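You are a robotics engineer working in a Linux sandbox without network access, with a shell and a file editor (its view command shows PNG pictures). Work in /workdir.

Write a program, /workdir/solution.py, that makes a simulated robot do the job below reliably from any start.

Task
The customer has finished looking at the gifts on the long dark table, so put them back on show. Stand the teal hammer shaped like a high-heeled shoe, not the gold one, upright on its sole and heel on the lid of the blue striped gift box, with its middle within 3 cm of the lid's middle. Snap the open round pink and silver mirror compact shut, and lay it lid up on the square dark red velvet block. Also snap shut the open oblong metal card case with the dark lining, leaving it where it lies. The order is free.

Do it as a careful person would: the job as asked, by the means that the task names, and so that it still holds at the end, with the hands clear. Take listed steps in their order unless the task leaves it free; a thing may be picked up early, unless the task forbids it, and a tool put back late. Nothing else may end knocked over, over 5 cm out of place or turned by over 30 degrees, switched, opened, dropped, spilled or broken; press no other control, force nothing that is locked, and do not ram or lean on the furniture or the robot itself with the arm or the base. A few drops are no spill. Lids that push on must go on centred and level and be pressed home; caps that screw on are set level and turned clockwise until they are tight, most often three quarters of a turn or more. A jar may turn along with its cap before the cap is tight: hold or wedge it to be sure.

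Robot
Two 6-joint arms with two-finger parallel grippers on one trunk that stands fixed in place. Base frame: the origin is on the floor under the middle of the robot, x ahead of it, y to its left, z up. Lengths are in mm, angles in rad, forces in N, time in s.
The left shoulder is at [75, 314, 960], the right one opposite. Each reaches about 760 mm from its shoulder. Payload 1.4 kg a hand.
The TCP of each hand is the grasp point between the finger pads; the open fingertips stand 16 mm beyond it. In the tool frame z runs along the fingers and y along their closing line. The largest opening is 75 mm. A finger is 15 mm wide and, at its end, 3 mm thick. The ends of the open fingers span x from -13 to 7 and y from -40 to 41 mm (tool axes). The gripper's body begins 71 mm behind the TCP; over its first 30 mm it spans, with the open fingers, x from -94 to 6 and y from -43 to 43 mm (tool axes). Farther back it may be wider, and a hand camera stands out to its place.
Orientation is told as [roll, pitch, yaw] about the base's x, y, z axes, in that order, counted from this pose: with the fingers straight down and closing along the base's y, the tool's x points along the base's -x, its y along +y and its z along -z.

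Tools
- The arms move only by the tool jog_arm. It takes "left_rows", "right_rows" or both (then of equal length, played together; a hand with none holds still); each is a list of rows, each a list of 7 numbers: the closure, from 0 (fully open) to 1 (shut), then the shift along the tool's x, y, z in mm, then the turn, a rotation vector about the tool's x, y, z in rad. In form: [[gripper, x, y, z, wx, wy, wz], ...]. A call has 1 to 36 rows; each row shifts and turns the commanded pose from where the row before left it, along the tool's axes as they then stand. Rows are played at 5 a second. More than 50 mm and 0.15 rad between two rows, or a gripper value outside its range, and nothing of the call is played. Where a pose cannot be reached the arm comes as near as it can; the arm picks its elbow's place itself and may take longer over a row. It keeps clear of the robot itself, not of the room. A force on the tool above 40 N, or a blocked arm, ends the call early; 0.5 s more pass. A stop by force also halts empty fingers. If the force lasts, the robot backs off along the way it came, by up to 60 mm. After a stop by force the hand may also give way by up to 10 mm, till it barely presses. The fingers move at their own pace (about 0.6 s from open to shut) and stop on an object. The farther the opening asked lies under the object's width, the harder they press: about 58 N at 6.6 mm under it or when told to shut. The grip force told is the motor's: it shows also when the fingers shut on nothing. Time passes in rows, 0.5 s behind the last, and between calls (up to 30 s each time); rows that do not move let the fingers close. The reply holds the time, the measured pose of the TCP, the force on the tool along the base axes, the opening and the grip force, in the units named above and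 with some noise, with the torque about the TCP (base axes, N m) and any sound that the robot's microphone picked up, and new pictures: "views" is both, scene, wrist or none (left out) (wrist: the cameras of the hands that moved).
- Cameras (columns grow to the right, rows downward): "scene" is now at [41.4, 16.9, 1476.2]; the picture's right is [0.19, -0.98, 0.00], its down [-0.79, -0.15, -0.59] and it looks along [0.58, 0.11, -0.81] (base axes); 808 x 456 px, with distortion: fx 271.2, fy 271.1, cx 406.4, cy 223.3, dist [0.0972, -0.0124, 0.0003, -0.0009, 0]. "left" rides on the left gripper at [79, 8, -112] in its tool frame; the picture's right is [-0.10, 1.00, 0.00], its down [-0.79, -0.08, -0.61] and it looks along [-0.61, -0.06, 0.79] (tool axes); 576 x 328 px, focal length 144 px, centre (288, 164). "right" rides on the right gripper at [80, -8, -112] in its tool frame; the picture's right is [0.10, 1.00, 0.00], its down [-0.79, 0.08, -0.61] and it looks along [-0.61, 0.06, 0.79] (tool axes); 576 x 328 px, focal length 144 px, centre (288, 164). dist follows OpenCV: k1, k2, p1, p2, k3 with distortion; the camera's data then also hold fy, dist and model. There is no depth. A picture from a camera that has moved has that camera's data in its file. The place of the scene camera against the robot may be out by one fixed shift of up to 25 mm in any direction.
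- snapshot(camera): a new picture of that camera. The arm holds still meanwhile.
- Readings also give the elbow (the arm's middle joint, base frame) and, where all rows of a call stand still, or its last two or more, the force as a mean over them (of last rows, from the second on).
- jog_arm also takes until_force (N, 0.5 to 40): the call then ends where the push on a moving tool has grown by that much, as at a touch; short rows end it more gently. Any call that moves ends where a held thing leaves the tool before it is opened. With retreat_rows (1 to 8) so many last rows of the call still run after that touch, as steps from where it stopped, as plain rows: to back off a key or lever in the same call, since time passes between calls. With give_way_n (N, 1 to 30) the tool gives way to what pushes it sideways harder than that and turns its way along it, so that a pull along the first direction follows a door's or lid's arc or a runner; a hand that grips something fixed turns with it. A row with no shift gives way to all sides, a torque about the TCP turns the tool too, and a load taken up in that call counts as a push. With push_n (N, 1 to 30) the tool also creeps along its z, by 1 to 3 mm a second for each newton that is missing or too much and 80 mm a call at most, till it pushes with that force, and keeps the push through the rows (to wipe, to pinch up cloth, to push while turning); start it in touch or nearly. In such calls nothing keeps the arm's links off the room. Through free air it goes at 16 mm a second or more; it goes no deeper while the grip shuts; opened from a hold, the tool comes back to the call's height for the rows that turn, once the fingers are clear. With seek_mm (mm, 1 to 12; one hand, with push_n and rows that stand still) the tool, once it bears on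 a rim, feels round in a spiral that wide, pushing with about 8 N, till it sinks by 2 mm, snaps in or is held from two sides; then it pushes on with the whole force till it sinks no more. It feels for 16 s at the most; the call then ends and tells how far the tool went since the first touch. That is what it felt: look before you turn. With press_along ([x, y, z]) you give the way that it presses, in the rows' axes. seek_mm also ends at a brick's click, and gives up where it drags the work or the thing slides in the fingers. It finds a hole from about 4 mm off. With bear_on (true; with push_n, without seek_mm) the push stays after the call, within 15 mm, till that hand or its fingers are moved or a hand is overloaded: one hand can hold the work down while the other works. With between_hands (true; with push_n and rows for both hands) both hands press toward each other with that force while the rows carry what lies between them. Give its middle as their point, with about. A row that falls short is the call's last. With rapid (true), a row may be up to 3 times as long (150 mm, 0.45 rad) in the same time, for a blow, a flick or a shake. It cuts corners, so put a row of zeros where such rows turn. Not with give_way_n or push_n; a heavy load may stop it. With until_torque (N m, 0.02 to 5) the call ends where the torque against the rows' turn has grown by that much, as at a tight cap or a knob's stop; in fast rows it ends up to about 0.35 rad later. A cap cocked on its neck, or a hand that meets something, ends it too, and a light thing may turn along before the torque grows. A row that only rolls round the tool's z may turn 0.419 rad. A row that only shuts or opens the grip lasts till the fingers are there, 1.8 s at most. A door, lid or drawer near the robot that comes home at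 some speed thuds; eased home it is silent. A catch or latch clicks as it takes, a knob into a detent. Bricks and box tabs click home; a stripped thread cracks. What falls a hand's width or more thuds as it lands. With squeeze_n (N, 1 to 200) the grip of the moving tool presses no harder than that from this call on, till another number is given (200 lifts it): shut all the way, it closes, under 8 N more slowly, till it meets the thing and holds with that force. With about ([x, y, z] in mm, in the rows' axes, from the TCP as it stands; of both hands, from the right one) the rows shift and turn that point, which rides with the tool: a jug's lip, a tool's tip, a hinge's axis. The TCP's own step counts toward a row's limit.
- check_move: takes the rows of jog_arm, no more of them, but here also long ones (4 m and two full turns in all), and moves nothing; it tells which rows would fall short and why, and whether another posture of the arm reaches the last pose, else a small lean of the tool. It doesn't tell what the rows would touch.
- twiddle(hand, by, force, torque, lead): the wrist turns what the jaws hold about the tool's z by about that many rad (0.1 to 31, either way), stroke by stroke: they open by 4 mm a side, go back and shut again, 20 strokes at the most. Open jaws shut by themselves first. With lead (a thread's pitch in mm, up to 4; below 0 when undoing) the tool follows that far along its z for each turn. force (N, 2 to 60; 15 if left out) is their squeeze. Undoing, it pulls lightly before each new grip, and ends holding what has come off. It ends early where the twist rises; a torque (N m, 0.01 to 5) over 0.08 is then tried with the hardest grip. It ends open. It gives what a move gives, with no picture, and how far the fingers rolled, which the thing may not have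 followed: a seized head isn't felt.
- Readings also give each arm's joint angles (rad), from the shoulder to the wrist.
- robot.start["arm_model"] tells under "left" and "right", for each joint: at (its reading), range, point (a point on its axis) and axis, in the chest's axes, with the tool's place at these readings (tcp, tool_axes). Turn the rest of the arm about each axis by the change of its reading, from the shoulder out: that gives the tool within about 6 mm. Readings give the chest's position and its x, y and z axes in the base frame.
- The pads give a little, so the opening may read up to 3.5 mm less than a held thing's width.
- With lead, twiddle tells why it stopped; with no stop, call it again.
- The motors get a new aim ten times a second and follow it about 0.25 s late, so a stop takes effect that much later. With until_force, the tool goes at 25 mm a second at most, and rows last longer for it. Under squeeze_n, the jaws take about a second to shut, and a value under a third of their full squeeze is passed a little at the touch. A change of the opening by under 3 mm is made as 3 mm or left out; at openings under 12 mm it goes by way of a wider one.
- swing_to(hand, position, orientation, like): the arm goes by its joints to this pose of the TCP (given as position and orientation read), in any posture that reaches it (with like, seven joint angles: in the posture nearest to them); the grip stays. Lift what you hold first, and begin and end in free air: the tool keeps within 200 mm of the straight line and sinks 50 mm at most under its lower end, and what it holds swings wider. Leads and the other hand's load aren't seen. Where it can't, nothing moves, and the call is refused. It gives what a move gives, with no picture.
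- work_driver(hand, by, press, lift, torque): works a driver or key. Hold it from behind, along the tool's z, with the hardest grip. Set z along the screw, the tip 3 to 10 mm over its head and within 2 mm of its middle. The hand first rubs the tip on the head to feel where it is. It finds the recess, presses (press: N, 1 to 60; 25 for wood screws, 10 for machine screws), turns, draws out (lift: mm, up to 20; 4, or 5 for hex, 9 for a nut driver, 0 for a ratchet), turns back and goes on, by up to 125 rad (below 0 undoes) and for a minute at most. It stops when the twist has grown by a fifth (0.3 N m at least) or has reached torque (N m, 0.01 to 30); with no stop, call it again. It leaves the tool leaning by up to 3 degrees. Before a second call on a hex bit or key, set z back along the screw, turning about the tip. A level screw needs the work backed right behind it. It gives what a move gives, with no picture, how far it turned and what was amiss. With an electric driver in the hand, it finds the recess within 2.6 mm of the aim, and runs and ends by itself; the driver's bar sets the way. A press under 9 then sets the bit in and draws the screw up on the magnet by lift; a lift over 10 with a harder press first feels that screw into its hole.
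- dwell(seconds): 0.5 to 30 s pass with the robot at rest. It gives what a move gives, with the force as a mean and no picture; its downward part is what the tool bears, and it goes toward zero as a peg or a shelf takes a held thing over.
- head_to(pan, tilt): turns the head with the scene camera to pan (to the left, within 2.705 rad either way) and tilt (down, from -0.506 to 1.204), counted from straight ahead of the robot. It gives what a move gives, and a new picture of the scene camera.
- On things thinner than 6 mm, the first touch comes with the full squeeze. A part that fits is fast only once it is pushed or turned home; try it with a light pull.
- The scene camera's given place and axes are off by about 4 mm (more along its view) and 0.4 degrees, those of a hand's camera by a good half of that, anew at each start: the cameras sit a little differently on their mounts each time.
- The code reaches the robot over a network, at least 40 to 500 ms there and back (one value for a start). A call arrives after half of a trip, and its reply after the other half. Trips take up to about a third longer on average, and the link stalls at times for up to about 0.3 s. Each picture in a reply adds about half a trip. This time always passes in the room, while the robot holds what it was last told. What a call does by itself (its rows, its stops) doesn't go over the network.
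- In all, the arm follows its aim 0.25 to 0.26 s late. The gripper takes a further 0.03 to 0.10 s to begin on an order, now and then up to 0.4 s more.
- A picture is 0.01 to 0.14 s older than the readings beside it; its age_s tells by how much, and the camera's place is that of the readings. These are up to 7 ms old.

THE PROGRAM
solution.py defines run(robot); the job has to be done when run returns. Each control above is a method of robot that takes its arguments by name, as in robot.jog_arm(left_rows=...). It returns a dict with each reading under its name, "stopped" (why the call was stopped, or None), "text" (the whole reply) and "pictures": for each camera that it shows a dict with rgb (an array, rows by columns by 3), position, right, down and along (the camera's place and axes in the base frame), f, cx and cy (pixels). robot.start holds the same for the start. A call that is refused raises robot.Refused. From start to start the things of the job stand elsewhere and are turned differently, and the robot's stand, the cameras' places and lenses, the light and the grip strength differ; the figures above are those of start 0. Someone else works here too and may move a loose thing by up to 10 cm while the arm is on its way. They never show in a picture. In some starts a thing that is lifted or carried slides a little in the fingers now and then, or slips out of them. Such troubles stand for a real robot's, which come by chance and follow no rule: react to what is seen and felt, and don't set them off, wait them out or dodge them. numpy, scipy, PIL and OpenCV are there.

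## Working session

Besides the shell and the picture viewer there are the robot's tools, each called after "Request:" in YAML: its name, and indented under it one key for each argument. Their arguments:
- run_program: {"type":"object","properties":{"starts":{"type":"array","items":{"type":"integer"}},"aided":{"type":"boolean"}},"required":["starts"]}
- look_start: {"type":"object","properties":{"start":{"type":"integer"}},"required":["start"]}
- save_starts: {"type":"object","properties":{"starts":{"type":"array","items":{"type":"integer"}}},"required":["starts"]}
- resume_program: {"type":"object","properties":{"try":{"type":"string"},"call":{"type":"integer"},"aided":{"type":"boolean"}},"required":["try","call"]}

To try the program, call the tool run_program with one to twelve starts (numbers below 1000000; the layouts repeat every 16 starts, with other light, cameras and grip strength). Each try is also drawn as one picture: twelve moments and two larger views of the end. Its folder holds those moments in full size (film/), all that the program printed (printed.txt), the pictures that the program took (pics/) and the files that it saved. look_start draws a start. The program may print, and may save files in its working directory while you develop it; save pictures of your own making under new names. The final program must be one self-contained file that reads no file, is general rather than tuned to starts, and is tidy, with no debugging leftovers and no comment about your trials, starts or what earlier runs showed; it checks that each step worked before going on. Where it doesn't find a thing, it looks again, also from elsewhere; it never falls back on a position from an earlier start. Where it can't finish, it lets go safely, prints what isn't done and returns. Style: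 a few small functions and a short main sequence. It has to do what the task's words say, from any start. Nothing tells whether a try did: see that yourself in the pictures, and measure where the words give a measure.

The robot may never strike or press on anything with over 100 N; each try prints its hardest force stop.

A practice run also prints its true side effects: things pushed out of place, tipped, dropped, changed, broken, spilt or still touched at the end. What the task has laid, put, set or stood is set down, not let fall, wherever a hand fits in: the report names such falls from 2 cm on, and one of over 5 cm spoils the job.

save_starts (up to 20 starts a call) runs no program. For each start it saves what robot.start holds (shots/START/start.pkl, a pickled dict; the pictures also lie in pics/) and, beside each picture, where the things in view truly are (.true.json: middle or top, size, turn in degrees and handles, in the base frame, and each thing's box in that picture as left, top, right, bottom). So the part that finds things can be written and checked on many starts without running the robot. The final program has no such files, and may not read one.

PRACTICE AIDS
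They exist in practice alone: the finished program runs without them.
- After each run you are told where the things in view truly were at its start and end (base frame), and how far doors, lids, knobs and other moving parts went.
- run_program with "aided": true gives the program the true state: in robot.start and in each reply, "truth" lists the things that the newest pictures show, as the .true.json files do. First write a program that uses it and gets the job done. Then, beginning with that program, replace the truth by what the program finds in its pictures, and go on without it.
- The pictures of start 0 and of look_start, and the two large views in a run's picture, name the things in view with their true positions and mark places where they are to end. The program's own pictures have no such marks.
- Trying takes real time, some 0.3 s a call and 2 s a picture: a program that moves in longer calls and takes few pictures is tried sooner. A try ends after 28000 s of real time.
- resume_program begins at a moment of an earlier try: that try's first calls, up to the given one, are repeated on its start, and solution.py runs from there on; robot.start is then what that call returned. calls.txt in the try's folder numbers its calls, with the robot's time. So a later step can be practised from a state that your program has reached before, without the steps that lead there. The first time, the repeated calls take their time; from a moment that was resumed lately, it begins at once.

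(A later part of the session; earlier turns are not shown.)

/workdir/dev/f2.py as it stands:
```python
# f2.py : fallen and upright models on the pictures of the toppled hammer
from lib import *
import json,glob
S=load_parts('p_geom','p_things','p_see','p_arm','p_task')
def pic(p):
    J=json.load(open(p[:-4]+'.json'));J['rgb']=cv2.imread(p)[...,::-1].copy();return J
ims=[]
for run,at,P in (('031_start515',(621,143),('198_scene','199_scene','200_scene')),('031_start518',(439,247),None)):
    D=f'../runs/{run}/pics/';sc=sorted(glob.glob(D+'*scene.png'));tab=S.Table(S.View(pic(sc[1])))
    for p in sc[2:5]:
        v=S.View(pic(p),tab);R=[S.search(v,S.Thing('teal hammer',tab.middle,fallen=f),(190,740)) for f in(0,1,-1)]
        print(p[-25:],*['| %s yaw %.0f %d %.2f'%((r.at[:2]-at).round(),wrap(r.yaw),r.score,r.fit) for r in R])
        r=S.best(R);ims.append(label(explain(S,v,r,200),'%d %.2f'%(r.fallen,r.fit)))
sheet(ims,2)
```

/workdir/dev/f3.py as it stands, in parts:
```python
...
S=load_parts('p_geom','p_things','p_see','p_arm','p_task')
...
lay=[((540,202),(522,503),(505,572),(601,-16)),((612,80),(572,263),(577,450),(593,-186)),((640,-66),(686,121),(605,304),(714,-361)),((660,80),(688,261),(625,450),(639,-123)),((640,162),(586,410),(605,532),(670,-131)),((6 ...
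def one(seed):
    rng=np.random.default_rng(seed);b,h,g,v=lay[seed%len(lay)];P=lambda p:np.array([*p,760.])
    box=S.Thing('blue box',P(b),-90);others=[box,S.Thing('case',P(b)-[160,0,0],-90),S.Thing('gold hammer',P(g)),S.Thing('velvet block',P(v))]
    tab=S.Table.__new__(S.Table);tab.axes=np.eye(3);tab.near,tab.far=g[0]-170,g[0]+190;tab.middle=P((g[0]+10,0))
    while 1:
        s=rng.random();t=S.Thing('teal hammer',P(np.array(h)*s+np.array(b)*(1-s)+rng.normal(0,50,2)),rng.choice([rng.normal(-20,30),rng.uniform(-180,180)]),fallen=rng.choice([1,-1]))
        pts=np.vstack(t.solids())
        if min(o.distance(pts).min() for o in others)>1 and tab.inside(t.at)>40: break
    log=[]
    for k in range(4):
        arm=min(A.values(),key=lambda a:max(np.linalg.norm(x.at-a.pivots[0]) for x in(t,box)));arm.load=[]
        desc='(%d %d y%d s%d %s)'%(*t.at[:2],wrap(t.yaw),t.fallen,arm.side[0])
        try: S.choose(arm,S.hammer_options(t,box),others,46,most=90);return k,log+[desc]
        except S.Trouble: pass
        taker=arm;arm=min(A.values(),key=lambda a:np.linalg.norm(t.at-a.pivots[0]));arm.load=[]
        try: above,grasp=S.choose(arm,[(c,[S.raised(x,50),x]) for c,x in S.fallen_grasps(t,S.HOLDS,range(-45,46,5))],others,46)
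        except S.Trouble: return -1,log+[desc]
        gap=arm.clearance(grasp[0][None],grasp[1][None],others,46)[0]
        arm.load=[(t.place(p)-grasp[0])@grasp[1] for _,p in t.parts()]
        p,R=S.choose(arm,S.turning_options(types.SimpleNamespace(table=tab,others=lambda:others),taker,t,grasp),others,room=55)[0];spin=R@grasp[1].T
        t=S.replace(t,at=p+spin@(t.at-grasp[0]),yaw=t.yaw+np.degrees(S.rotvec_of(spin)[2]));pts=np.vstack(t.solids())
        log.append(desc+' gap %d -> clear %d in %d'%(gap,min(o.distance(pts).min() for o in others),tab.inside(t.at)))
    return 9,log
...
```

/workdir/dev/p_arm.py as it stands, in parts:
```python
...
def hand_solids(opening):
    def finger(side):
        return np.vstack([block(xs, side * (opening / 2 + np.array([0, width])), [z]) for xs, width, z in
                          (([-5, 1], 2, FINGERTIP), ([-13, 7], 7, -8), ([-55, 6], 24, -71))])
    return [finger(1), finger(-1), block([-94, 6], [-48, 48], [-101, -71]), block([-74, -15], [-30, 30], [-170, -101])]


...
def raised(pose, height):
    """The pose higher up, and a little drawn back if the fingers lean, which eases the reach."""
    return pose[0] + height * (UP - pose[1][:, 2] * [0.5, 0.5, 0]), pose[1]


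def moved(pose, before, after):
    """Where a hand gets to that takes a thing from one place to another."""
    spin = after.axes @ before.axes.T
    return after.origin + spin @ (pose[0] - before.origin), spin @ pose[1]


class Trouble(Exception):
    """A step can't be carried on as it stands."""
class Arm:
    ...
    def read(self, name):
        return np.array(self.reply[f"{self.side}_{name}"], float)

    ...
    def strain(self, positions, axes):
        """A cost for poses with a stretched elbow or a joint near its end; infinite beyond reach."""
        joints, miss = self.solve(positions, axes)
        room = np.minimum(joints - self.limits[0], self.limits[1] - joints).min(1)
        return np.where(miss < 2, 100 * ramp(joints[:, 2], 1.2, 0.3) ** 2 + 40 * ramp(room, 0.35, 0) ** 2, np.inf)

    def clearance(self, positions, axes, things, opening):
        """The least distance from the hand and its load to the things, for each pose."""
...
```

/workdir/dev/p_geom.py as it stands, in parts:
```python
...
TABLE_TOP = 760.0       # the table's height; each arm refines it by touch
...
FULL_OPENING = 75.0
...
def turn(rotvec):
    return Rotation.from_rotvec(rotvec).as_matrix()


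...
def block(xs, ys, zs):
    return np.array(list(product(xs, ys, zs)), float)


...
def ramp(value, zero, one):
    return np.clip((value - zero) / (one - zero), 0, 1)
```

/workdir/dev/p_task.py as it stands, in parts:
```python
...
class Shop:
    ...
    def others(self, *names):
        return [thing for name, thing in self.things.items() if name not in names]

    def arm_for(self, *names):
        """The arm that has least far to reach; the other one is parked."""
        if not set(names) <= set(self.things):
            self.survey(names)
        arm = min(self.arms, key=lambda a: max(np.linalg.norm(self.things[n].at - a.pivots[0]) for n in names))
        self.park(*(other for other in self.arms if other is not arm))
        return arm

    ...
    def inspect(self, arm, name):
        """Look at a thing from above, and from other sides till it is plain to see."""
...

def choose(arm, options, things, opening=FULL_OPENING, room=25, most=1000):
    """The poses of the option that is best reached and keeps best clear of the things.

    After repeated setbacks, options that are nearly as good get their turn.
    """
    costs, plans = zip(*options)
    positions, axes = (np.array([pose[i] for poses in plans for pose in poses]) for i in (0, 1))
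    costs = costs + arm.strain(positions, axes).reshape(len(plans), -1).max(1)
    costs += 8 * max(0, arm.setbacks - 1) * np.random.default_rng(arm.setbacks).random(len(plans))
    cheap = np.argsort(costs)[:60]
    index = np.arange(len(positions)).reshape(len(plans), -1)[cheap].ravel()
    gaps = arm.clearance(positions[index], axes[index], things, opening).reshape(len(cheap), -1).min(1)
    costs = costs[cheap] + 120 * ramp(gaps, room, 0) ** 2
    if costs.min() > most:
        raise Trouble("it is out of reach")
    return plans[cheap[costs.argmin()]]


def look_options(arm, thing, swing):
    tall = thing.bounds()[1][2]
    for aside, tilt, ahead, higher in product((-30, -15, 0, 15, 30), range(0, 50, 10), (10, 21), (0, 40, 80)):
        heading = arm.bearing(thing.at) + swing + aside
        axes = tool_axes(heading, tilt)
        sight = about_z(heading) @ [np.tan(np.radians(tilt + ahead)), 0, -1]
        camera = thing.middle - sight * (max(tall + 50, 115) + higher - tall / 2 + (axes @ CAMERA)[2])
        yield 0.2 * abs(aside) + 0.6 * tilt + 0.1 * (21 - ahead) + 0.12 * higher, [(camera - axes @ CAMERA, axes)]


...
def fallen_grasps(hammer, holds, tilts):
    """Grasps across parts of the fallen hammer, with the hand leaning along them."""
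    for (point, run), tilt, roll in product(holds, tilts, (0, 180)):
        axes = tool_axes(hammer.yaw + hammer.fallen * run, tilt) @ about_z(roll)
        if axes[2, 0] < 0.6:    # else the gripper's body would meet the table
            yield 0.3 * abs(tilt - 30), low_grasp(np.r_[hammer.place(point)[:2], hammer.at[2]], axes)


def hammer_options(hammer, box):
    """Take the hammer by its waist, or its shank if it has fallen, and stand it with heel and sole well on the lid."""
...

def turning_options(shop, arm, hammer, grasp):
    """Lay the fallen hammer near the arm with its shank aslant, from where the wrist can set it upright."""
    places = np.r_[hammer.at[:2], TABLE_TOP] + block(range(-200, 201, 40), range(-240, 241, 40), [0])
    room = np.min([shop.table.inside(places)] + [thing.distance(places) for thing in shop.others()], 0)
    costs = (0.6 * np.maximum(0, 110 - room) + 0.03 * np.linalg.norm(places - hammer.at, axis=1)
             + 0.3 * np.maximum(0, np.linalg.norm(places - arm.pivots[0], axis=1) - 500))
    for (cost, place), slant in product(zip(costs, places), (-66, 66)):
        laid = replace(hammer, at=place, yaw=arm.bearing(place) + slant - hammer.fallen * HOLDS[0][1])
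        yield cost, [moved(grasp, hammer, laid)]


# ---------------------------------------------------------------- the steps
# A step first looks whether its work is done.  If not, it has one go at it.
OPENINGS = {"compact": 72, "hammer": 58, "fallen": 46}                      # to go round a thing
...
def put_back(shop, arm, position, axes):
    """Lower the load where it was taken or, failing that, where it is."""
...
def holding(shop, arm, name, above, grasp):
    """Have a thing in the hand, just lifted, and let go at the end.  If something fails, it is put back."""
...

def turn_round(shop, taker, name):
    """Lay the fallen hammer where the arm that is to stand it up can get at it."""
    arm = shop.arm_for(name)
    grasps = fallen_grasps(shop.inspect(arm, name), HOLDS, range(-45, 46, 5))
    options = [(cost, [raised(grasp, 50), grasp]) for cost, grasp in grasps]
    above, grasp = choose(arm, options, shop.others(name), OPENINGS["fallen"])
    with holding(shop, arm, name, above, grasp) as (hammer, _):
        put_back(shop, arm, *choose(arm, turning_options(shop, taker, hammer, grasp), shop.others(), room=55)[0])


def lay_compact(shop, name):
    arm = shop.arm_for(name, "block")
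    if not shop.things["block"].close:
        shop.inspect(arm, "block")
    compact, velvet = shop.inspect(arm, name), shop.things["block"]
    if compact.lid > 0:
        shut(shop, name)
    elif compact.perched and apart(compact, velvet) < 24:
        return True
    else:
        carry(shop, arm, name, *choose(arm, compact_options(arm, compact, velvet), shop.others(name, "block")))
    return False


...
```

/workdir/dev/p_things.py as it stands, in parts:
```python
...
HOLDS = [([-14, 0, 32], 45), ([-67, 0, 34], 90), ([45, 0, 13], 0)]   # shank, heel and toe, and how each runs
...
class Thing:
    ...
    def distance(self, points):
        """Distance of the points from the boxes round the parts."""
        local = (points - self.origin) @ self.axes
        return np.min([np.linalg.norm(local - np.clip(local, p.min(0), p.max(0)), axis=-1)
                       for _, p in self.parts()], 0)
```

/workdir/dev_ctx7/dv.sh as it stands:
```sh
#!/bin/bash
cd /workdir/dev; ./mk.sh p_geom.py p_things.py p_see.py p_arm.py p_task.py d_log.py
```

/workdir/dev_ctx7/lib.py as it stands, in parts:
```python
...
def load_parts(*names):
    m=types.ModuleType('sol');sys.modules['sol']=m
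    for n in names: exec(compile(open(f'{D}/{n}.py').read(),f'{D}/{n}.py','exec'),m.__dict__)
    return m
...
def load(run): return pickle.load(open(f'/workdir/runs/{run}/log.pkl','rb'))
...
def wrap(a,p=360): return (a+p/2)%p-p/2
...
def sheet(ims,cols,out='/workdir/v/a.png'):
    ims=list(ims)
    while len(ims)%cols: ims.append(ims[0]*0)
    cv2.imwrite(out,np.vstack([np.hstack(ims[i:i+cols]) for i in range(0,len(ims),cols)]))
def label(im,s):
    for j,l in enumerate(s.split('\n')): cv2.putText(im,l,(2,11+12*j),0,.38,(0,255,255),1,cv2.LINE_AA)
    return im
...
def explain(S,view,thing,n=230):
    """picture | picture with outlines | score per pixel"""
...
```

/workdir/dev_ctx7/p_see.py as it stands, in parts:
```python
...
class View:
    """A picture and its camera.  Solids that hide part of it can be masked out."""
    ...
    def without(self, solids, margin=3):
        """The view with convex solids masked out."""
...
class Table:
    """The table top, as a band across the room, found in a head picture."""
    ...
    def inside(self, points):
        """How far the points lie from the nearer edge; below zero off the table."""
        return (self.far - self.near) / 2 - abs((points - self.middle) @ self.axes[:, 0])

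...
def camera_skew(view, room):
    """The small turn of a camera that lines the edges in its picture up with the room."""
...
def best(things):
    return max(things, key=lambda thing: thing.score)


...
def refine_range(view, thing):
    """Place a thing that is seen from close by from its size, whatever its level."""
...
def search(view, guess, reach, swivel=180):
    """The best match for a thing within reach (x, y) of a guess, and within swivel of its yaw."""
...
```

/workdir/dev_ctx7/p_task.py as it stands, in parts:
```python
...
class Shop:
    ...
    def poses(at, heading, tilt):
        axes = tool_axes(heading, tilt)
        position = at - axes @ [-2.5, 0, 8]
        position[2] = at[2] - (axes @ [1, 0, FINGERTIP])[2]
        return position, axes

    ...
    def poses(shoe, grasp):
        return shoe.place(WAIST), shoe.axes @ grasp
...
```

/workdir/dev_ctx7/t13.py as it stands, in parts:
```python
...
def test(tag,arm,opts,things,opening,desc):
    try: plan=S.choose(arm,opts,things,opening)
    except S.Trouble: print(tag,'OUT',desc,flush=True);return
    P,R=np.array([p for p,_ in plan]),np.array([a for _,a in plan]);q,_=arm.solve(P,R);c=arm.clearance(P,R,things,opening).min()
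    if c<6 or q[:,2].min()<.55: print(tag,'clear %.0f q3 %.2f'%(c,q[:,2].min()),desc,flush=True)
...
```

```bash
cd /workdir/dev && python3 - <<'E'
s=open('p_task.py').read()
s=s.replace("product(zip(costs, places), (-66, 66)):","product(zip(costs, places), range(-165, 180, 33)):")
s=s.replace("        yield cost, [moved(grasp, hammer, laid)]","        yield cost + 2 * abs(abs(slant) - 66), [moved(grasp, hammer, laid)]")
open('p_task.py','w').write(s)
E
time python3 f3.py 216
```

```text
(array([-1,  0,  1,  2,  3,  9]), array([ 10,  72, 107,   8,   1,  18]))
1 (612, 80) 1 (607 249 y91 s-1 l) gap 4 -> clear 50 in 120 (527 289 y109 s-1 l)
2 (640, -66) 9 (693 96 y-69 s1 l) gap 60 -> clear 45 in 98 (533 96 y-134 s1 r) gap 41 -> clear 53 in 98 (533 136 y-68 s1 r) gap 60 -> clear 53 in 98
11 (640, -66) -1 (713 19 y-35 s-1 l)
20 (640, -66) -1 (713 56 y-10 s1 l)
28 (612, 80) 2 (584 224 y-161 s1 l) gap 0 -> clear 39 in 97 (504 304 y-110 s1 l) gap 31 -> clear 79 in 137 (544 264 y16 s1 l)
30 (660, 80) 9 (690 275 y-9 s-1 l) gap 41 -> clear 66 in 115 (570 315 y-19 s-1 l) gap 60 -> clear 66 in 115 (570 315 y-19 s-1 l) gap 60 -> clear 66 in 115
38 (640, -66) -1 (738 85 y-81 s1 l)
47 (640, -66) -1 (709 129 y-38 s-1 l)
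56 (640, -66) -1 (689 159 y6 s1 l)
75 (660, 80) -1 (739 340 y-24 s-1 l)
82 (612, 80) 9 (623 317 y-32 s-1 l) gap 56 -> clear 56 in 136 (543 317 y-18 s-1 l) gap 60 -> clear 56 in 136 (543 317 y-18 s-1 l) gap 60 -> clear 56 in 136
85 (640, 162) 1 (597 422 y-82 s1 l) gap 0 -> clear 55 in 82 (517 342 y-105 s1 l)
87 (540, 220) 9 (473 336 y26 s1 l) gap 25 -> clear 62 in 138 (473 416 y36 s1 l) gap 60 -> clear 62 in 138 (473 416 y36 s1 l) gap 60 -> clear 62 in 138
92 (640, -66) 9 (677 127 y-67 s-1 l) gap 60 -> clear 41 in 122 (557 167 y-35 s-1 r) gap 60 -> clear 103 in 122 (557 167 y22 s-1 r) gap 60 -> clear 82 in 122
101 (640, -66) 9 (581 140 y2 s-1 r) gap 60 -> clear 55 in 106 (541 100 y18 s-1 r) gap 60 -> clear 55 in 106 (541 100 y18 s-1 r) gap 60 -> clear 55 in 106
110 (640, -66) 9 (689 169 y-20 s-1 l) gap 60 -> clear 53 in 94 (529 169 y-36 s-1 r) gap 60 -> clear 98 in 94 (529 169 y24 s-1 r) gap 60 -> clear 47 in 94
111 (660, 80) -1 (733 243 y-99 s1 l)
113 (627, 80) 9 (496 151 y-144 s-1 l) gap 27 -> clear 70 in 114 (536 311 y-19 s-1 l) gap 60 -> clear 70 in 114 (536 311 y-19 s-1 l) gap 60 -> clear 70 in 114
117 (540, 202) 9 (569 397 y26 s1 l) gap 60 -> clear 55 in 154 (489 397 y33 s1 l) gap 60 -> clear 55 in 154 (489 397 y33 s1 l) gap 60 -> clear 55 in 154
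119 (640, -66) 9 (578 14 y2 s1 r) gap 31 -> clear 56 in 103 (538 134 y63 s1 r) gap 60 -> clear 56 in 103 (538 134 y63 s1 r) gap 60 -> clear 56 in 103
120 (660, 80) 9 (730 236 y-41 s-1 l) gap 0 -> clear 66 in 115 (570 316 y-19 s-1 l) gap 60 -> clear 66 in 115 (570 316 y-19 s-1 l) gap 60 -> clear 66 in 115
128 (640, -66) 2 (744 99 y133 s1 l) gap 36 -> clear 19 in 109 (544 179 y-124 s1 r) gap 51 -> clear 40 in 29 (464 99 y65 s1 r)
138 (660, 80) -1 (737 199 y-44 s-1 l)
155 (640, -66) 9 (728 107 y-80 s-1 l) gap 60 -> clear 56 in 93 (528 147 y-39 s-1 r) gap 60 -> clear 104 in 93 (528 147 y22 s-1 r) gap 60 -> clear 64 in 93
156 (660, 80) -1 (768 325 y-56 s1 l)
161 (723, 80) 1 (714 206 y-28 s1 l) gap 0 -> clear 46 in 76 (594 326 y23 s1 l)
164 (640, -66) 9 (642 138 y-50 s-1 l) gap 52 -> clear 53 in 87 (522 178 y-35 s-1 r) gap 60 -> clear 96 in 87 (522 138 y22 s-1 r) gap 60 -> clear 57 in 87
166 (640, 162) 9 (646 403 y-31 s-1 l) gap 53 -> clear 68 in 131 (566 403 y-9 s-1 l) gap 60 -> clear 68 in 131 (566 403 y-9 s-1 l) gap 60 -> clear 68 in 131
173 (640, -66) 9 (725 93 y-82 s-1 l) gap 60 -> clear 54 in 90 (525 173 y-36 s-1 r) gap 60 -> clear 91 in 90 (525 133 y21 s-1 r) gap 60 -> clear 51 in 90
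174 (660, 80) 3 (720 207 y-139 s-1 l) gap 14 -> clear 48 in 65 (520 327 y-50 s-1 l) gap 60 -> clear 64 in 105 (560 327 y-17 s-1 l) gap 26 -> clear 57 in 105
191 (640, -66) 9 (662 170 y-35 s-1 l) gap 53 -> clear 45 in 107 (542 170 y-36 s-1 r) gap 60 -> clear 99 in 107 (542 170 y23 s-1 r) gap 60 -> clear 85 in 107
200 (640, -66) -1 (710 48 y125 s-1 l)
202 (640, 162) 9 (641 372 y-38 s-1 l) gap 54 -> clear 63 in 126 (561 412 y-8 s-1 l) gap 60 -> clear 63 in 126 (561 412 y-8 s-1 l) gap 60 -> clear 63 in 126
205 (678, 80) 1 (719 198 y-21 s1 l) gap 0 -> clear 46 in 126 (599 318 y22 s1 l)
209 (640, -66) 9 (722 72 y-71 s-1 l) gap 45 -> clear 54 in 127 (562 152 y-37 s-1 r) gap 55 -> clear 111 in 87 (522 152 y23 s-1 r) gap 60 -> clear 71 in 87
real	1m16.583s
user	2m29.029s
sys	0m0.708s
```

```bash
cd /workdir/dev && python3 - <<'E'
s=open('p_task.py').read()
a=s.index('def choose(');b=s.index('def look_options')
s=s[:a]+'''def stacked(poses):
    return [np.array(column) for column in zip(*poses)]


def choose(arm, options, things, opening=FULL_OPENING, room=25, most=1000, judged=slice(None)):
    """The poses of the option that is best reached and keeps best clear of the things.

    After repeated setbacks, options that are nearly as good get their turn.
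    """
    costs, plans = zip(*options)
    positions, axes = stacked(pose for poses in plans for pose in poses[judged])
    costs = costs + arm.strain(positions, axes).reshape(len(plans), -1).max(1)
    costs += 8 * max(0, arm.setbacks - 1) * np.random.default_rng(arm.setbacks).random(len(plans))
    cheap = np.argsort(costs)[:60]
    index = np.arange(len(positions)).reshape(len(plans), -1)[cheap].ravel()
    gaps = arm.clearance(positions[index], axes[index], things, opening).reshape(len(cheap), -1).min(1)
    costs = costs[cheap] + 120 * ramp(gaps, room, 0) ** 2
    if costs.min() > most:
        raise Trouble("it is out of reach")
    return plans[cheap[costs.argmin()]]


'''+s[b:]
a=s.index('def turning_options');b=s.index('# ---------------------------------------------------------------- the steps')
s=s[:a]+'''def turning_options(shop, taker, hammer, grasp):
    """Lay the fallen hammer in the open, so that the taker can grasp it as it has to hold it on the box."""
    wanted = choose(taker, hammer_options(hammer, shop.things["box"]), shop.others(), judged=slice(2, 4))[1]
    places = np.r_[hammer.at[:2], TABLE_TOP] + block(range(-240, 121, 40), range(-280, 281, 40), [0])
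    room = np.min([shop.table.inside(places)] + [thing.distance(places) for thing in shop.others()], 0)
    costs = (0.6 * np.maximum(0, 110 - room) + 0.03 * np.linalg.norm(places - hammer.at, axis=1)
             + 0.1 * np.linalg.norm(places - taker.pivots[0], axis=1))
    ways = [(costs[i], replace(hammer, at=places[i], yaw=yaw)) for i in costs.argsort()[:40] for yaw in range(0, 360, 10)]
    strains = taker.strain(*stacked(moved(wanted, hammer, laid) for _, laid in ways))
    return [(cost + 2 * min(strain, 80), [moved(grasp, hammer, laid)]) for (cost, laid), strain in zip(ways, strains)]


'''+s[b:]
open('p_task.py','w').write(s)
s=open('f3.py').read()
s=s.replace("others=lambda:others)","others=lambda:others,things={'box':box})")
open('f3.py','w').write(s)
E
time python3 f3.py 216
```

```text
(array([-1,  0,  1,  2,  9]), array([ 10,  72, 108,  14,  12]))
1 (612, 80) 1 (607 249 y91 s-1 l) gap 4 -> clear 50 in 120 (527 289 y110 s-1 l)
3 (660, 80) 9 (711 338 y-28 s-1 l) gap 43 -> clear 58 in 96 (551 338 y-20 s-1 l) gap 60 -> clear 58 in 96 (551 338 y-20 s-1 l) gap 60 -> clear 58 in 96
11 (640, -66) -1 (713 19 y-35 s-1 l)
20 (640, -66) -1 (713 56 y-10 s1 l)
22 (640, 162) 9 (657 355 y38 s1 l) gap 45 -> clear 67 in 142 (577 355 y30 s1 l) gap 60 -> clear 67 in 142 (577 355 y30 s1 l) gap 60 -> clear 67 in 142
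28 (612, 80) 1 (584 224 y-161 s1 l) gap 0 -> clear 42 in 97 (504 304 y-130 s1 l)
30 (660, 80) 9 (690 275 y-9 s-1 l) gap 41 -> clear 65 in 115 (570 315 y-20 s-1 l) gap 60 -> clear 65 in 115 (570 315 y-20 s-1 l) gap 60 -> clear 65 in 115
38 (640, -66) -1 (738 85 y-81 s1 l)
47 (640, -66) -1 (709 129 y-38 s-1 l)
56 (640, -66) -1 (689 159 y6 s1 l)
67 (640, 162) 9 (559 338 y-49 s-1 l) gap 33 -> clear 56 in 124 (559 418 y-10 s-1 l) gap 60 -> clear 56 in 124 (559 418 y-10 s-1 l) gap 60 -> clear 56 in 124
72 (540, 202) 9 (585 390 y-6 s1 l) gap 60 -> clear 60 in 130 (465 390 y39 s1 l) gap 60 -> clear 60 in 130 (465 390 y40 s1 l) gap 60 -> clear 60 in 130
75 (660, 80) -1 (739 340 y-24 s-1 l)
82 (612, 80) 9 (623 317 y-32 s-1 l) gap 56 -> clear 54 in 136 (543 317 y-20 s-1 l) gap 60 -> clear 54 in 136 (543 317 y-20 s-1 l) gap 60 -> clear 54 in 136
85 (640, 162) 1 (597 422 y-82 s1 l) gap 0 -> clear 57 in 82 (517 342 y-120 s1 l)
87 (540, 220) 9 (473 336 y26 s1 l) gap 25 -> clear 58 in 138 (473 416 y40 s1 l) gap 60 -> clear 58 in 138 (473 416 y40 s1 l) gap 60 -> clear 58 in 138
111 (660, 80) -1 (733 243 y-99 s1 l)
113 (627, 80) 9 (496 151 y-144 s-1 l) gap 27 -> clear 54 in 114 (536 311 y-30 s-1 l) gap 60 -> clear 54 in 114 (536 311 y-30 s-1 l) gap 60 -> clear 54 in 114
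120 (660, 80) 9 (730 236 y-41 s-1 l) gap 0 -> clear 65 in 115 (570 316 y-20 s-1 l) gap 60 -> clear 65 in 115 (570 316 y-20 s-1 l) gap 60 -> clear 65 in 115
138 (660, 80) -1 (737 199 y-44 s-1 l)
156 (660, 80) -1 (768 325 y-56 s1 l)
161 (723, 80) 1 (714 206 y-28 s1 l) gap 0 -> clear 41 in 76 (594 326 y30 s1 l)
166 (640, 162) 9 (646 403 y-31 s-1 l) gap 53 -> clear 67 in 131 (566 403 y-10 s-1 l) gap 60 -> clear 67 in 131 (566 403 y-10 s-1 l) gap 60 -> clear 67 in 131
174 (660, 80) 9 (720 207 y-139 s-1 l) gap 14 -> clear 44 in 65 (520 367 y-40 s-1 l) gap 48 -> clear 61 in 105 (560 327 y-20 s-1 l) gap 60 -> clear 61 in 105
200 (640, -66) -1 (710 48 y125 s-1 l)
202 (640, 162) 9 (641 372 y-38 s-1 l) gap 54 -> clear 61 in 126 (561 412 y-10 s-1 l) gap 60 -> clear 61 in 126 (561 412 y-10 s-1 l) gap 60 -> clear 61 in 126
205 (678, 80) 1 (719 198 y-21 s1 l) gap 0 -> clear 49 in 126 (599 318 y20 s1 l)
real	1m49.648s
user	3m34.574s
sys	0m1.120s
```

```bash
cd /workdir/dev && cat > f5.py <<'E'
from f3 import *
for li,(x,y,yaw,s) in ((3,(551,338,-20,-1)),(4,(577,355,30,1)),(0,(465,390,40,1)),(1,(543,317,-20,-1)),(6,(473,416,40,1))):
    b,h,g,v=lay[li];P=lambda p:np.array([*p,760.]);arm=A['left']
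    box=S.Thing('blue box',P(b),-90);others=[box,S.Thing('case',P(b)-[160,0,0],-90),S.Thing('gold hammer',P(g)),S.Thing('velvet block',P(v))]
    t=S.Thing('teal hammer',P((x,y)),yaw,fallen=s)
    costs,plans=zip(*S.hammer_options(t,box));p,R=S.stacked(q for ps in plans for q in ps)
    st=arm.strain(p,R).reshape(-1,4);c=np.array(costs)+st.max(1)
    print(li,'n finite',np.isfinite(c).sum())
    for i in c.argsort()[:200:25]:
        print('  ',np.round(costs[i]),st[i].round(),arm.clearance(p[4*i:4*i+4],R[4*i:4*i+4],others,46).round(),'lean %.0f'%np.degrees(np.arccos(-R[4*i+1][2,2])),R[4*i+1][2,0].round(2),R[4*i+3][2].round(2))
E
python3 f5.py
```

```text
3 n finite 140
   0.0 [0. 0. 0. 0.] [17.  1. 56. 14.] lean 30 0.5 [-0.61 -0.71 -0.35]
   2.0 [0. 0. 0. 0.] [23.  0. 56. 14.] lean 25 0.42 [-0.64 -0.71 -0.3 ]
   4.0 [0. 0. 0. 0.] [28.  2. 55. 13.] lean 20 0.34 [-0.66 -0.71 -0.24]
   7.0 [0. 1. 0. 0.] [36.  0. 53.  8.] lean 15 0.26 [-0.68 -0.71 -0.18]
   18.0 [0. 0. 1. 2.] [29.  4. 52. 10.] lean 45 -0.71 [ 0.5   0.71 -0.5 ]
   26.0 [ 0.  0.  5. 10.] [28.  2. 47.  8.] lean 20 0.34 [-0.66 -0.71 -0.24]
   5.0 [ 0.  0. inf inf] [29.  4. 52. 10.] lean 45 -0.71 [ 0.5   0.71 -0.5 ]
   5.0 [ 0.  0. inf inf] [60. 28. 37.  0.] lean 20 -0.34 [ 0.66  0.71 -0.24]
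4 n finite 80
   0.0 [0. 0. 0. 0.] [10.  2. 56. 14.] lean 30 0.5 [-0.61  0.71 -0.35]
   3.0 [0. 1. 0. 0.] [29.  3. 55. 13.] lean 20 0.34 [-0.66  0.71 -0.24]
   4.0 [1. 2. 2. 2.] [38.  1. 50.  7.] lean 15 0.26 [-0.68  0.71 -0.18]
   26.0 [0. 1. 0. 0.] [29.  3. 44. 13.] lean 20 0.34 [-0.66  0.71 -0.24]
   2.0 [ 2.  1. inf inf] [53. 25. 42.  0.] lean 25 -0.42 [ 0.64 -0.71 -0.3 ]
   4.0 [ 0.  0. inf inf] [ 8.  0. 56. 14.] lean 35 0.57 [-0.58  0.71 -0.41]
   16.0 [ 5.  2. inf inf] [60. 27. 23.  0.] lean 20 -0.34 [ 0.66 -0.71 -0.24]
   13.0 [ 0.  0. inf inf] [10.  2. 56. 14.] lean 30 0.5 [-0.61  0.71 -0.35]
0 n finite 95
   0.0 [0. 0. 0. 0.] [ 8.  0. 56. 14.] lean 30 0.5 [-0.61  0.71 -0.35]
   2.0 [0. 0. 0. 0.] [ 0.  0. 56. 14.] lean 35 0.57 [-0.58  0.71 -0.41]
   2.0 [0. 0. 2. 1.] [18.  0. 56. 14.] lean 25 0.42 [-0.64  0.71 -0.3 ]
   5.0 [0. 0. 5. 3.] [38.  0. 51.  7.] lean 15 0.26 [-0.68  0.71 -0.18]
   2.0 [ 0.  0. inf inf] [ 0.  0. 56. 14.] lean 35 0.57 [-0.58  0.71 -0.41]
   3.0 [ 0.  0. inf inf] [23. 15. 53.  8.] lean 40 -0.64 [ 0.54 -0.71 -0.45]
   5.0 [ 0.  0. inf inf] [28.  0. 55. 13.] lean 20 0.34 [-0.66  0.71 -0.24]
   26.0 [ 0.  0. inf inf] [23. 15. 46.  7.] lean 40 -0.64 [ 0.54 -0.71 -0.45]
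1 n finite 144
   0.0 [0. 0. 0. 0.] [ 4.  0. 56. 14.] lean 30 0.5 [-0.61 -0.71 -0.35]
   2.0 [0. 0. 0. 0.] [ 0.  0. 56. 14.] lean 35 0.57 [-0.58 -0.71 -0.41]
   4.0 [0. 1. 0. 0.] [14.  0. 56. 14.] lean 25 0.42 [-0.64 -0.71 -0.3 ]
   5.0 [2. 3. 0. 0.] [34.  0. 51.  7.] lean 15 0.26 [-0.68 -0.71 -0.18]
   15.0 [0. 0. 0. 1.] [37.  0. 33.  0.] lean 25 -0.42 [ 0.64  0.71 -0.3 ]
   26.0 [0. 0. 0. 0.] [13.  0. 53.  8.] lean 40 -0.64 [ 0.54  0.71 -0.45]
   4.0 [ 0.  0. inf inf] [13.  0. 50.  7.] lean 40 -0.64 [ 0.54  0.71 -0.45]
   6.0 [ 0.  0. inf inf] [58.  8. 34.  0.] lean 15 -0.26 [ 0.68  0.71 -0.18]
6 n finite 97
   0.0 [0. 0. 0. 0.] [ 8.  0. 56. 14.] lean 30 0.5 [-0.61  0.71 -0.35]
   2.0 [0. 0. 0. 0.] [18.  0. 56. 14.] lean 25 0.42 [-0.64  0.71 -0.3 ]
   4.0 [0. 0. 0. 0.] [28.  0. 55. 13.] lean 20 0.34 [-0.66  0.71 -0.24]
   9.0 [0. 0. 0. 0.] [28.  0. 50. 13.] lean 20 0.34 [-0.66  0.71 -0.24]
   1.0 [ 0.  0. inf inf] [ 8.  0. 56. 14.] lean 30 0.5 [-0.61  0.71 -0.35]
   2.0 [ 0.  0. inf inf] [21. 10. 50.  4.] lean 35 -0.57 [ 0.58 -0.71 -0.41]
   7.0 [ 0.  0. inf inf] [38.  0. 53.  8.] lean 15 0.26 [-0.68  0.71 -0.18]
   25.0 [ 0.  0. inf inf] [21. 10. 37.  2.] lean 35 -0.57 [ 0.58 -0.71 -0.41]
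```

```bash
cd /workdir/dev && python3 - <<'E'
s=open('p_task.py').read()
a=s.index('def turning_options');b=s.index('# ---------------------------------------------------------------- the steps')
s=s[:a]+'''def turning_options(shop, taker, hammer, grasp):
    """Lay the fallen hammer in the open, so that the taker can grasp it as it has to hold it on the box."""
    others = shop.others("hammer")
    wanted = choose(taker, hammer_options(hammer, shop.things["box"]), others, judged=slice(2, 4))[1]
    places = np.r_[hammer.at[:2], TABLE_TOP] + block(range(-240, 121, 40), range(-280, 281, 40), [0])
    room = np.min([shop.table.inside(places)] + [thing.distance(places) for thing in others], 0)
    costs = (0.6 * np.maximum(0, 110 - room) + 0.03 * np.linalg.norm(places - hammer.at, axis=1)
             + 0.1 * np.linalg.norm(places - taker.pivots[0], axis=1))
    cheap = costs.argsort()[:40]
    ways = [replace(hammer, at=place, yaw=yaw) for place, yaw in product(places[cheap], range(0, 360, 10))]
    takes = stacked(moved(wanted, hammer, laid) for laid in ways)
    costs = (costs[cheap].repeat(36) + 2 * np.minimum(taker.strain(*takes), 80)
             + 120 * ramp(taker.clearance(*takes, others, OPENINGS["fallen"]), 35, 0))
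    return [(cost, [moved(grasp, hammer, laid)]) for cost, laid in zip(costs, ways)]


'''+s[b:]
a=s.index('def turn_round');b=s.index('def lay_compact')
s=s[:a]+'''def turn_round(shop, taker, name):
    """Lay the fallen hammer where the arm that is to stand it up can get at it."""
    arm = shop.arm_for(name)
    hammer = shop.inspect(arm, name)
    options = [(cost, [raised(grasp, 50), grasp]) for cost, grasp in fallen_grasps(hammer, HOLDS, range(-45, 46, 5))]
    above, grasp = choose(arm, options, shop.others(name), OPENINGS["fallen"])
    options = turning_options(shop, taker, hammer, grasp)
    with holding(shop, arm, name, above, grasp):
        put_back(shop, arm, *choose(arm, options, shop.others(), room=55)[0])


'''+s[b:]
open('p_task.py','w').write(s)
s=open('f3.py').read()
s=s.replace("        arm.load=[(t.place","        opts=S.turning_options(types.SimpleNamespace(table=tab,others=lambda *a:others,things={'box':box}),taker,t,grasp)\n        arm.load=[(t.place")
s=s.replace("S.choose(arm,S.turning_options(types.SimpleNamespace(table=tab,others=lambda:others,things={'box':box}),taker,t,grasp),","S.choose(arm,opts,")
open('f3.py','w').write(s)
E
time python3 f3.py 216
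```

```text
(array([-1,  0,  1,  2,  3,  9]), array([ 10,  72, 125,   6,   2,   1]))
1 (612, 80) 1 (607 249 y91 s-1 l) gap 4 -> clear 55 in 80 (487 289 y110 s-1 l)
11 (640, -66) -1 (713 19 y-35 s-1 l)
20 (640, -66) -1 (713 56 y-10 s1 l)
28 (612, 80) 1 (584 224 y-161 s1 l) gap 0 -> clear 80 in 57 (464 264 y-150 s1 l)
29 (640, -66) 3 (573 120 y123 s1 r) gap 52 -> clear 75 in 138 (573 160 y150 s1 l) gap 60 -> clear 74 in 58 (493 120 y-140 s1 r) gap 30 -> clear 74 in 98
38 (640, -66) -1 (738 85 y-81 s1 l)
47 (640, -66) -1 (709 129 y-38 s-1 l)
56 (640, -66) -1 (689 159 y6 s1 l)
75 (660, 80) -1 (739 340 y-24 s-1 l)
85 (640, 162) 1 (597 422 y-82 s1 l) gap 0 -> clear 49 in 82 (517 342 y-100 s1 l)
92 (640, -66) 9 (677 127 y-67 s-1 l) gap 60 -> clear 31 in 82 (517 87 y-50 s-1 r) gap 60 -> clear 31 in 82 (517 87 y-50 s-1 r) gap 60 -> clear 31 in 82
111 (660, 80) -1 (733 243 y-99 s1 l)
119 (640, -66) 1 (578 14 y2 s1 r) gap 31 -> clear 16 in 23 (458 -185 y30 s1 r)
120 (660, 80) 1 (730 236 y-41 s-1 l) gap 0 -> clear 39 in 75 (530 236 y-50 s-1 l)
138 (660, 80) -1 (737 199 y-44 s-1 l)
156 (660, 80) -1 (768 325 y-56 s1 l)
161 (723, 80) 1 (714 206 y-28 s1 l) gap 0 -> clear 41 in 76 (594 326 y30 s1 l)
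200 (640, -66) -1 (710 48 y125 s-1 l)
205 (678, 80) 1 (719 198 y-21 s1 l) gap 0 -> clear 49 in 126 (599 318 y20 s1 l)
209 (640, -66) 3 (722 72 y-71 s-1 l) gap 45 -> clear 33 in 87 (522 112 y-50 s-1 r) gap 36 -> clear 48 in 87 (522 152 y100 s-1 r) gap 43 -> clear 43 in 47
real	1m59.100s
user	3m52.387s
sys	0m2.061s
```

```bash
cd /workdir/dev && sed -i 's/costs = (0.6 \* np.maximum(0, 110 - room) + 0.03/costs = (0.015 * np.maximum(0, 110 - room) ** 2 + 0.03/' p_task.py && time python3 f2.py; ls ../runs/031_start515/pics | tail -60 | tr '\n' ' '; sed -n 140,175p ../runs/031_start515/calls.txt | cut -c1-150
```

```text
art515/pics/198_scene.png | [ -32. -651.] yaw 120 2031 0.25 | [ 3. -3.] yaw -4 2470 0.43 | [  -3. -672.] yaw 90 1178 0.14
art515/pics/199_scene.png | [-160. -221.] yaw -4 922 0.16 | [-5. -6.] yaw -4 2468 0.43 | [-8. 15.] yaw 30 623 0.11
art515/pics/200_scene.png | [-145. -222.] yaw 2 903 0.16 | [11. -2.] yaw -4 2730 0.48 | [ 10. 465.] yaw -180 0 0.00
art518/pics/223_scene.png | [  91. -719.] yaw -180 421 0.05 | [14. 16.] yaw -168 1901 0.33 | [27. -5.] yaw -138 486 0.08
art518/pics/224_scene.png | [  16. -141.] yaw -2 201 0.04 | [11. 17.] yaw -169 1815 0.32 | [26. -2.] yaw -137 540 0.09
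art518/pics/225_scene.png | [  94. -721.] yaw -180 537 0.06 | [16. 13.] yaw -168 1753 0.30 | [-34. 347.] yaw 30 674 0.14
163_left.json 163_left.png 165_left.json 165_left.png 181_left.json 181_left.png 184_left.json 184_left.png 188_left.json 188_left.png 191_left.json 191_left.png 198_scene.json 198_scene.png 199_scene.json 199_scene.png 200_scene.json 200_scene.png 201_scene.json 201_scene.png 202_scene.json 202_scene.png 203_scene.json 203_scene.png 204_scene.json 204_scene.png 205_scene.json 205_scene.png 206_scene.json 206_scene.png 207_scene.json 207_scene.png 208_scene.json 208_scene.png 209_scene.json 209_scene.png 210_scene.json 210_scene.png 211_scene.json 211_scene.png 212_scene.json 212_scene.png 213_scene.json 213_scene.png 214_scene.json 214_scene.png 215_scene.json 215_scene.png 216_scene.json 216_scene.png 217_scene.json 217_scene.png 218_scene.json 218_scene.png 219_scene.json 219_scene.png 220_scene.json 220_scene.png 221_scene.json 221_scene.png 140 275.9 s jog_arm
141 277.1 s jog_arm
142 278.3 s jog_arm
143 279.3 s jog_arm
144 280.2 s jog_arm
145 281.2 s jog_arm
146 282.9 s jog_arm
147 285.4 s jog_arm
148 287.4 s jog_arm
149 288.8 s jog_arm
150 294.1 s jog_arm
151 295.0 s jog_arm
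152 295.8 s jog_arm
153 306.9 s jog_arm
154 307.8 s jog_arm
155 308.6 s jog_arm
156 315.0 s jog_arm
157 316.0 s jog_arm
158 316.8 s jog_arm
159 323.3 s jog_arm
160 324.3 s jog_arm
161 325.1 s jog_arm
162 332.4 s jog_arm
163 333.4 s jog_arm
164 341.3 s jog_arm
165 343.3 s jog_arm
166 344.3 s jog_arm
167 345.4 s head_to
168 359.8 s head_to
169 373.4 s head_to
170 387.0 s head_to
171 400.8 s head_to
172 413.3 s head_to
173 426.4 s head_to
174 440.2 s head_to
175 454.4 s head_to
real	0m56.619s
user	0m56.746s
sys	0m0.100s
```

View /workdir/v/a.png

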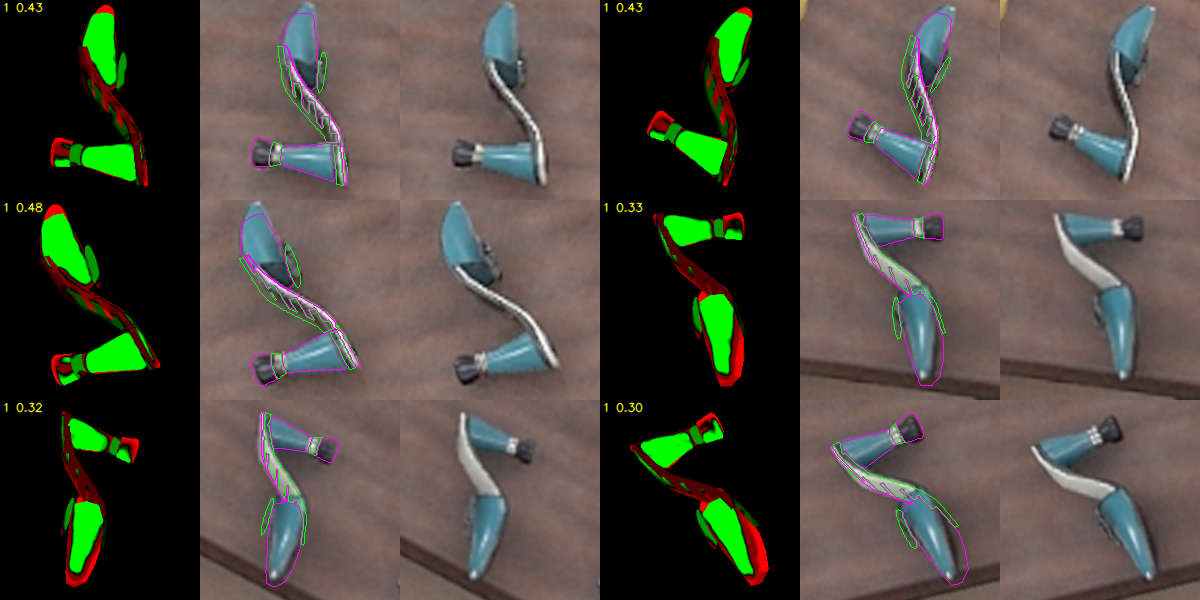

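```bash
cd /workdir/dev && cat > f6.py <<'E'
# f6.py : lying model in the hand pictures of 515/518
from lib import *
import json,glob
S=load_parts('p_geom','p_things','p_see','p_arm','p_task')
def pic(p):
    J=json.load(open(p[:-4]+'.json'));J['rgb']=cv2.imread(p)[...,::-1].copy();return J
ims=[]
for run,at,yaw in (('031_start515',(621,143),-5),('031_start518',(439,247),-168)):
    D=f'../runs/{run}/pics/';sc=sorted(glob.glob(D+'*scene.png'));tab=S.Table(S.View(pic(sc[1])))
    for p in sorted(glob.glob(D+'*left.png'))[-4:]:
        J=pic(p);v=S.View(J,tab)
        ax=v.axes@np.array([[-.10,1,0],[-.79,-.08,-.61],[-.61,-.06,.79]]);tcp=v.at-ax@[79,8,-112]
        v=v.without([s@ax.T+tcp for s in S.hand_solids(75)]);K=S.turn(S.camera_skew(v,tab.axes));v.at=tcp+K@(v.at-tcp);v.axes=K@v.axes
        R=[S.search(v,S.Thing('teal hammer',np.array([*at,760.]),fallen=f),40) for f in(0,1,-1)]
        r=S.refine_range(v,S.best(R))
        print(p[-25:],*['| %s yaw %.0f %d %.2f'%((r.at[:2]-at).round(),wrap(r.yaw),r.score,r.fit) for r in R],'|| ranged',(r.at-[*at,760]).round(),'%.2f'%r.fit)
        ims.append(label(explain(S,v,r,260),'%d %.2f'%(r.fallen,r.fit)))
sheet(ims,2)
E
time python3 f6.py
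```

```text
tart515/pics/181_left.png | [74. 35.] yaw 21 874 0.24 | [-1. -1.] yaw -4 2743 0.47 | [-4. 19.] yaw 28 -188 -0.03 || ranged [-2. -1.  1.] 0.46
tart515/pics/184_left.png | [-83.   7.] yaw -43 24 0.00 | [-2.  1.] yaw -8 2255 0.44 | [-29. -16.] yaw -160 565 0.10 || ranged [-6.  5.  5.] 0.40
tart515/pics/188_left.png | [-87.  31.] yaw -69 68 0.01 | [-3.  0.] yaw -8 1801 0.35 | [-77.  58.] yaw -60 413 0.09 || ranged [-3.  0.  0.] 0.35
tart515/pics/191_left.png | [-94.  17.] yaw -57 -56 -0.01 | [-4.  1.] yaw -8 2307 0.37 | [-25. -13.] yaw -159 686 0.11 || ranged [-0. -4. -5.] 0.40
tart518/pics/202_left.png | [ -6. -18.] yaw 45 0 0.00 | [3. 4.] yaw -170 110 0.03 | [29. 44.] yaw 105 58 0.01 || ranged [ 5. 12.  4.] 0.03
tart518/pics/206_left.png | [13. 36.] yaw -8 554 0.08 | [ 1. -0.] yaw -172 1523 0.30 | [9. 0.] yaw 49 459 0.09 || ranged [ 1.  1. -1.] 0.30
tart518/pics/210_left.png | [-42. -12.] yaw -180 0 0.00 | [ 6. 14.] yaw -180 41 0.01 | [-16.  62.] yaw -180 0 0.00 || ranged [ 5. 14. -0.] 0.01
tart518/pics/216_left.png | [-13. -79.] yaw 136 1226 0.20 | [-15. -76.] yaw 106 66 0.01 | [-32. -47.] yaw -113 0 0.00 || ranged [-11. -82.   1.] 0.21
real	0m36.337s
user	0m36.425s
sys	0m0.184s
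```

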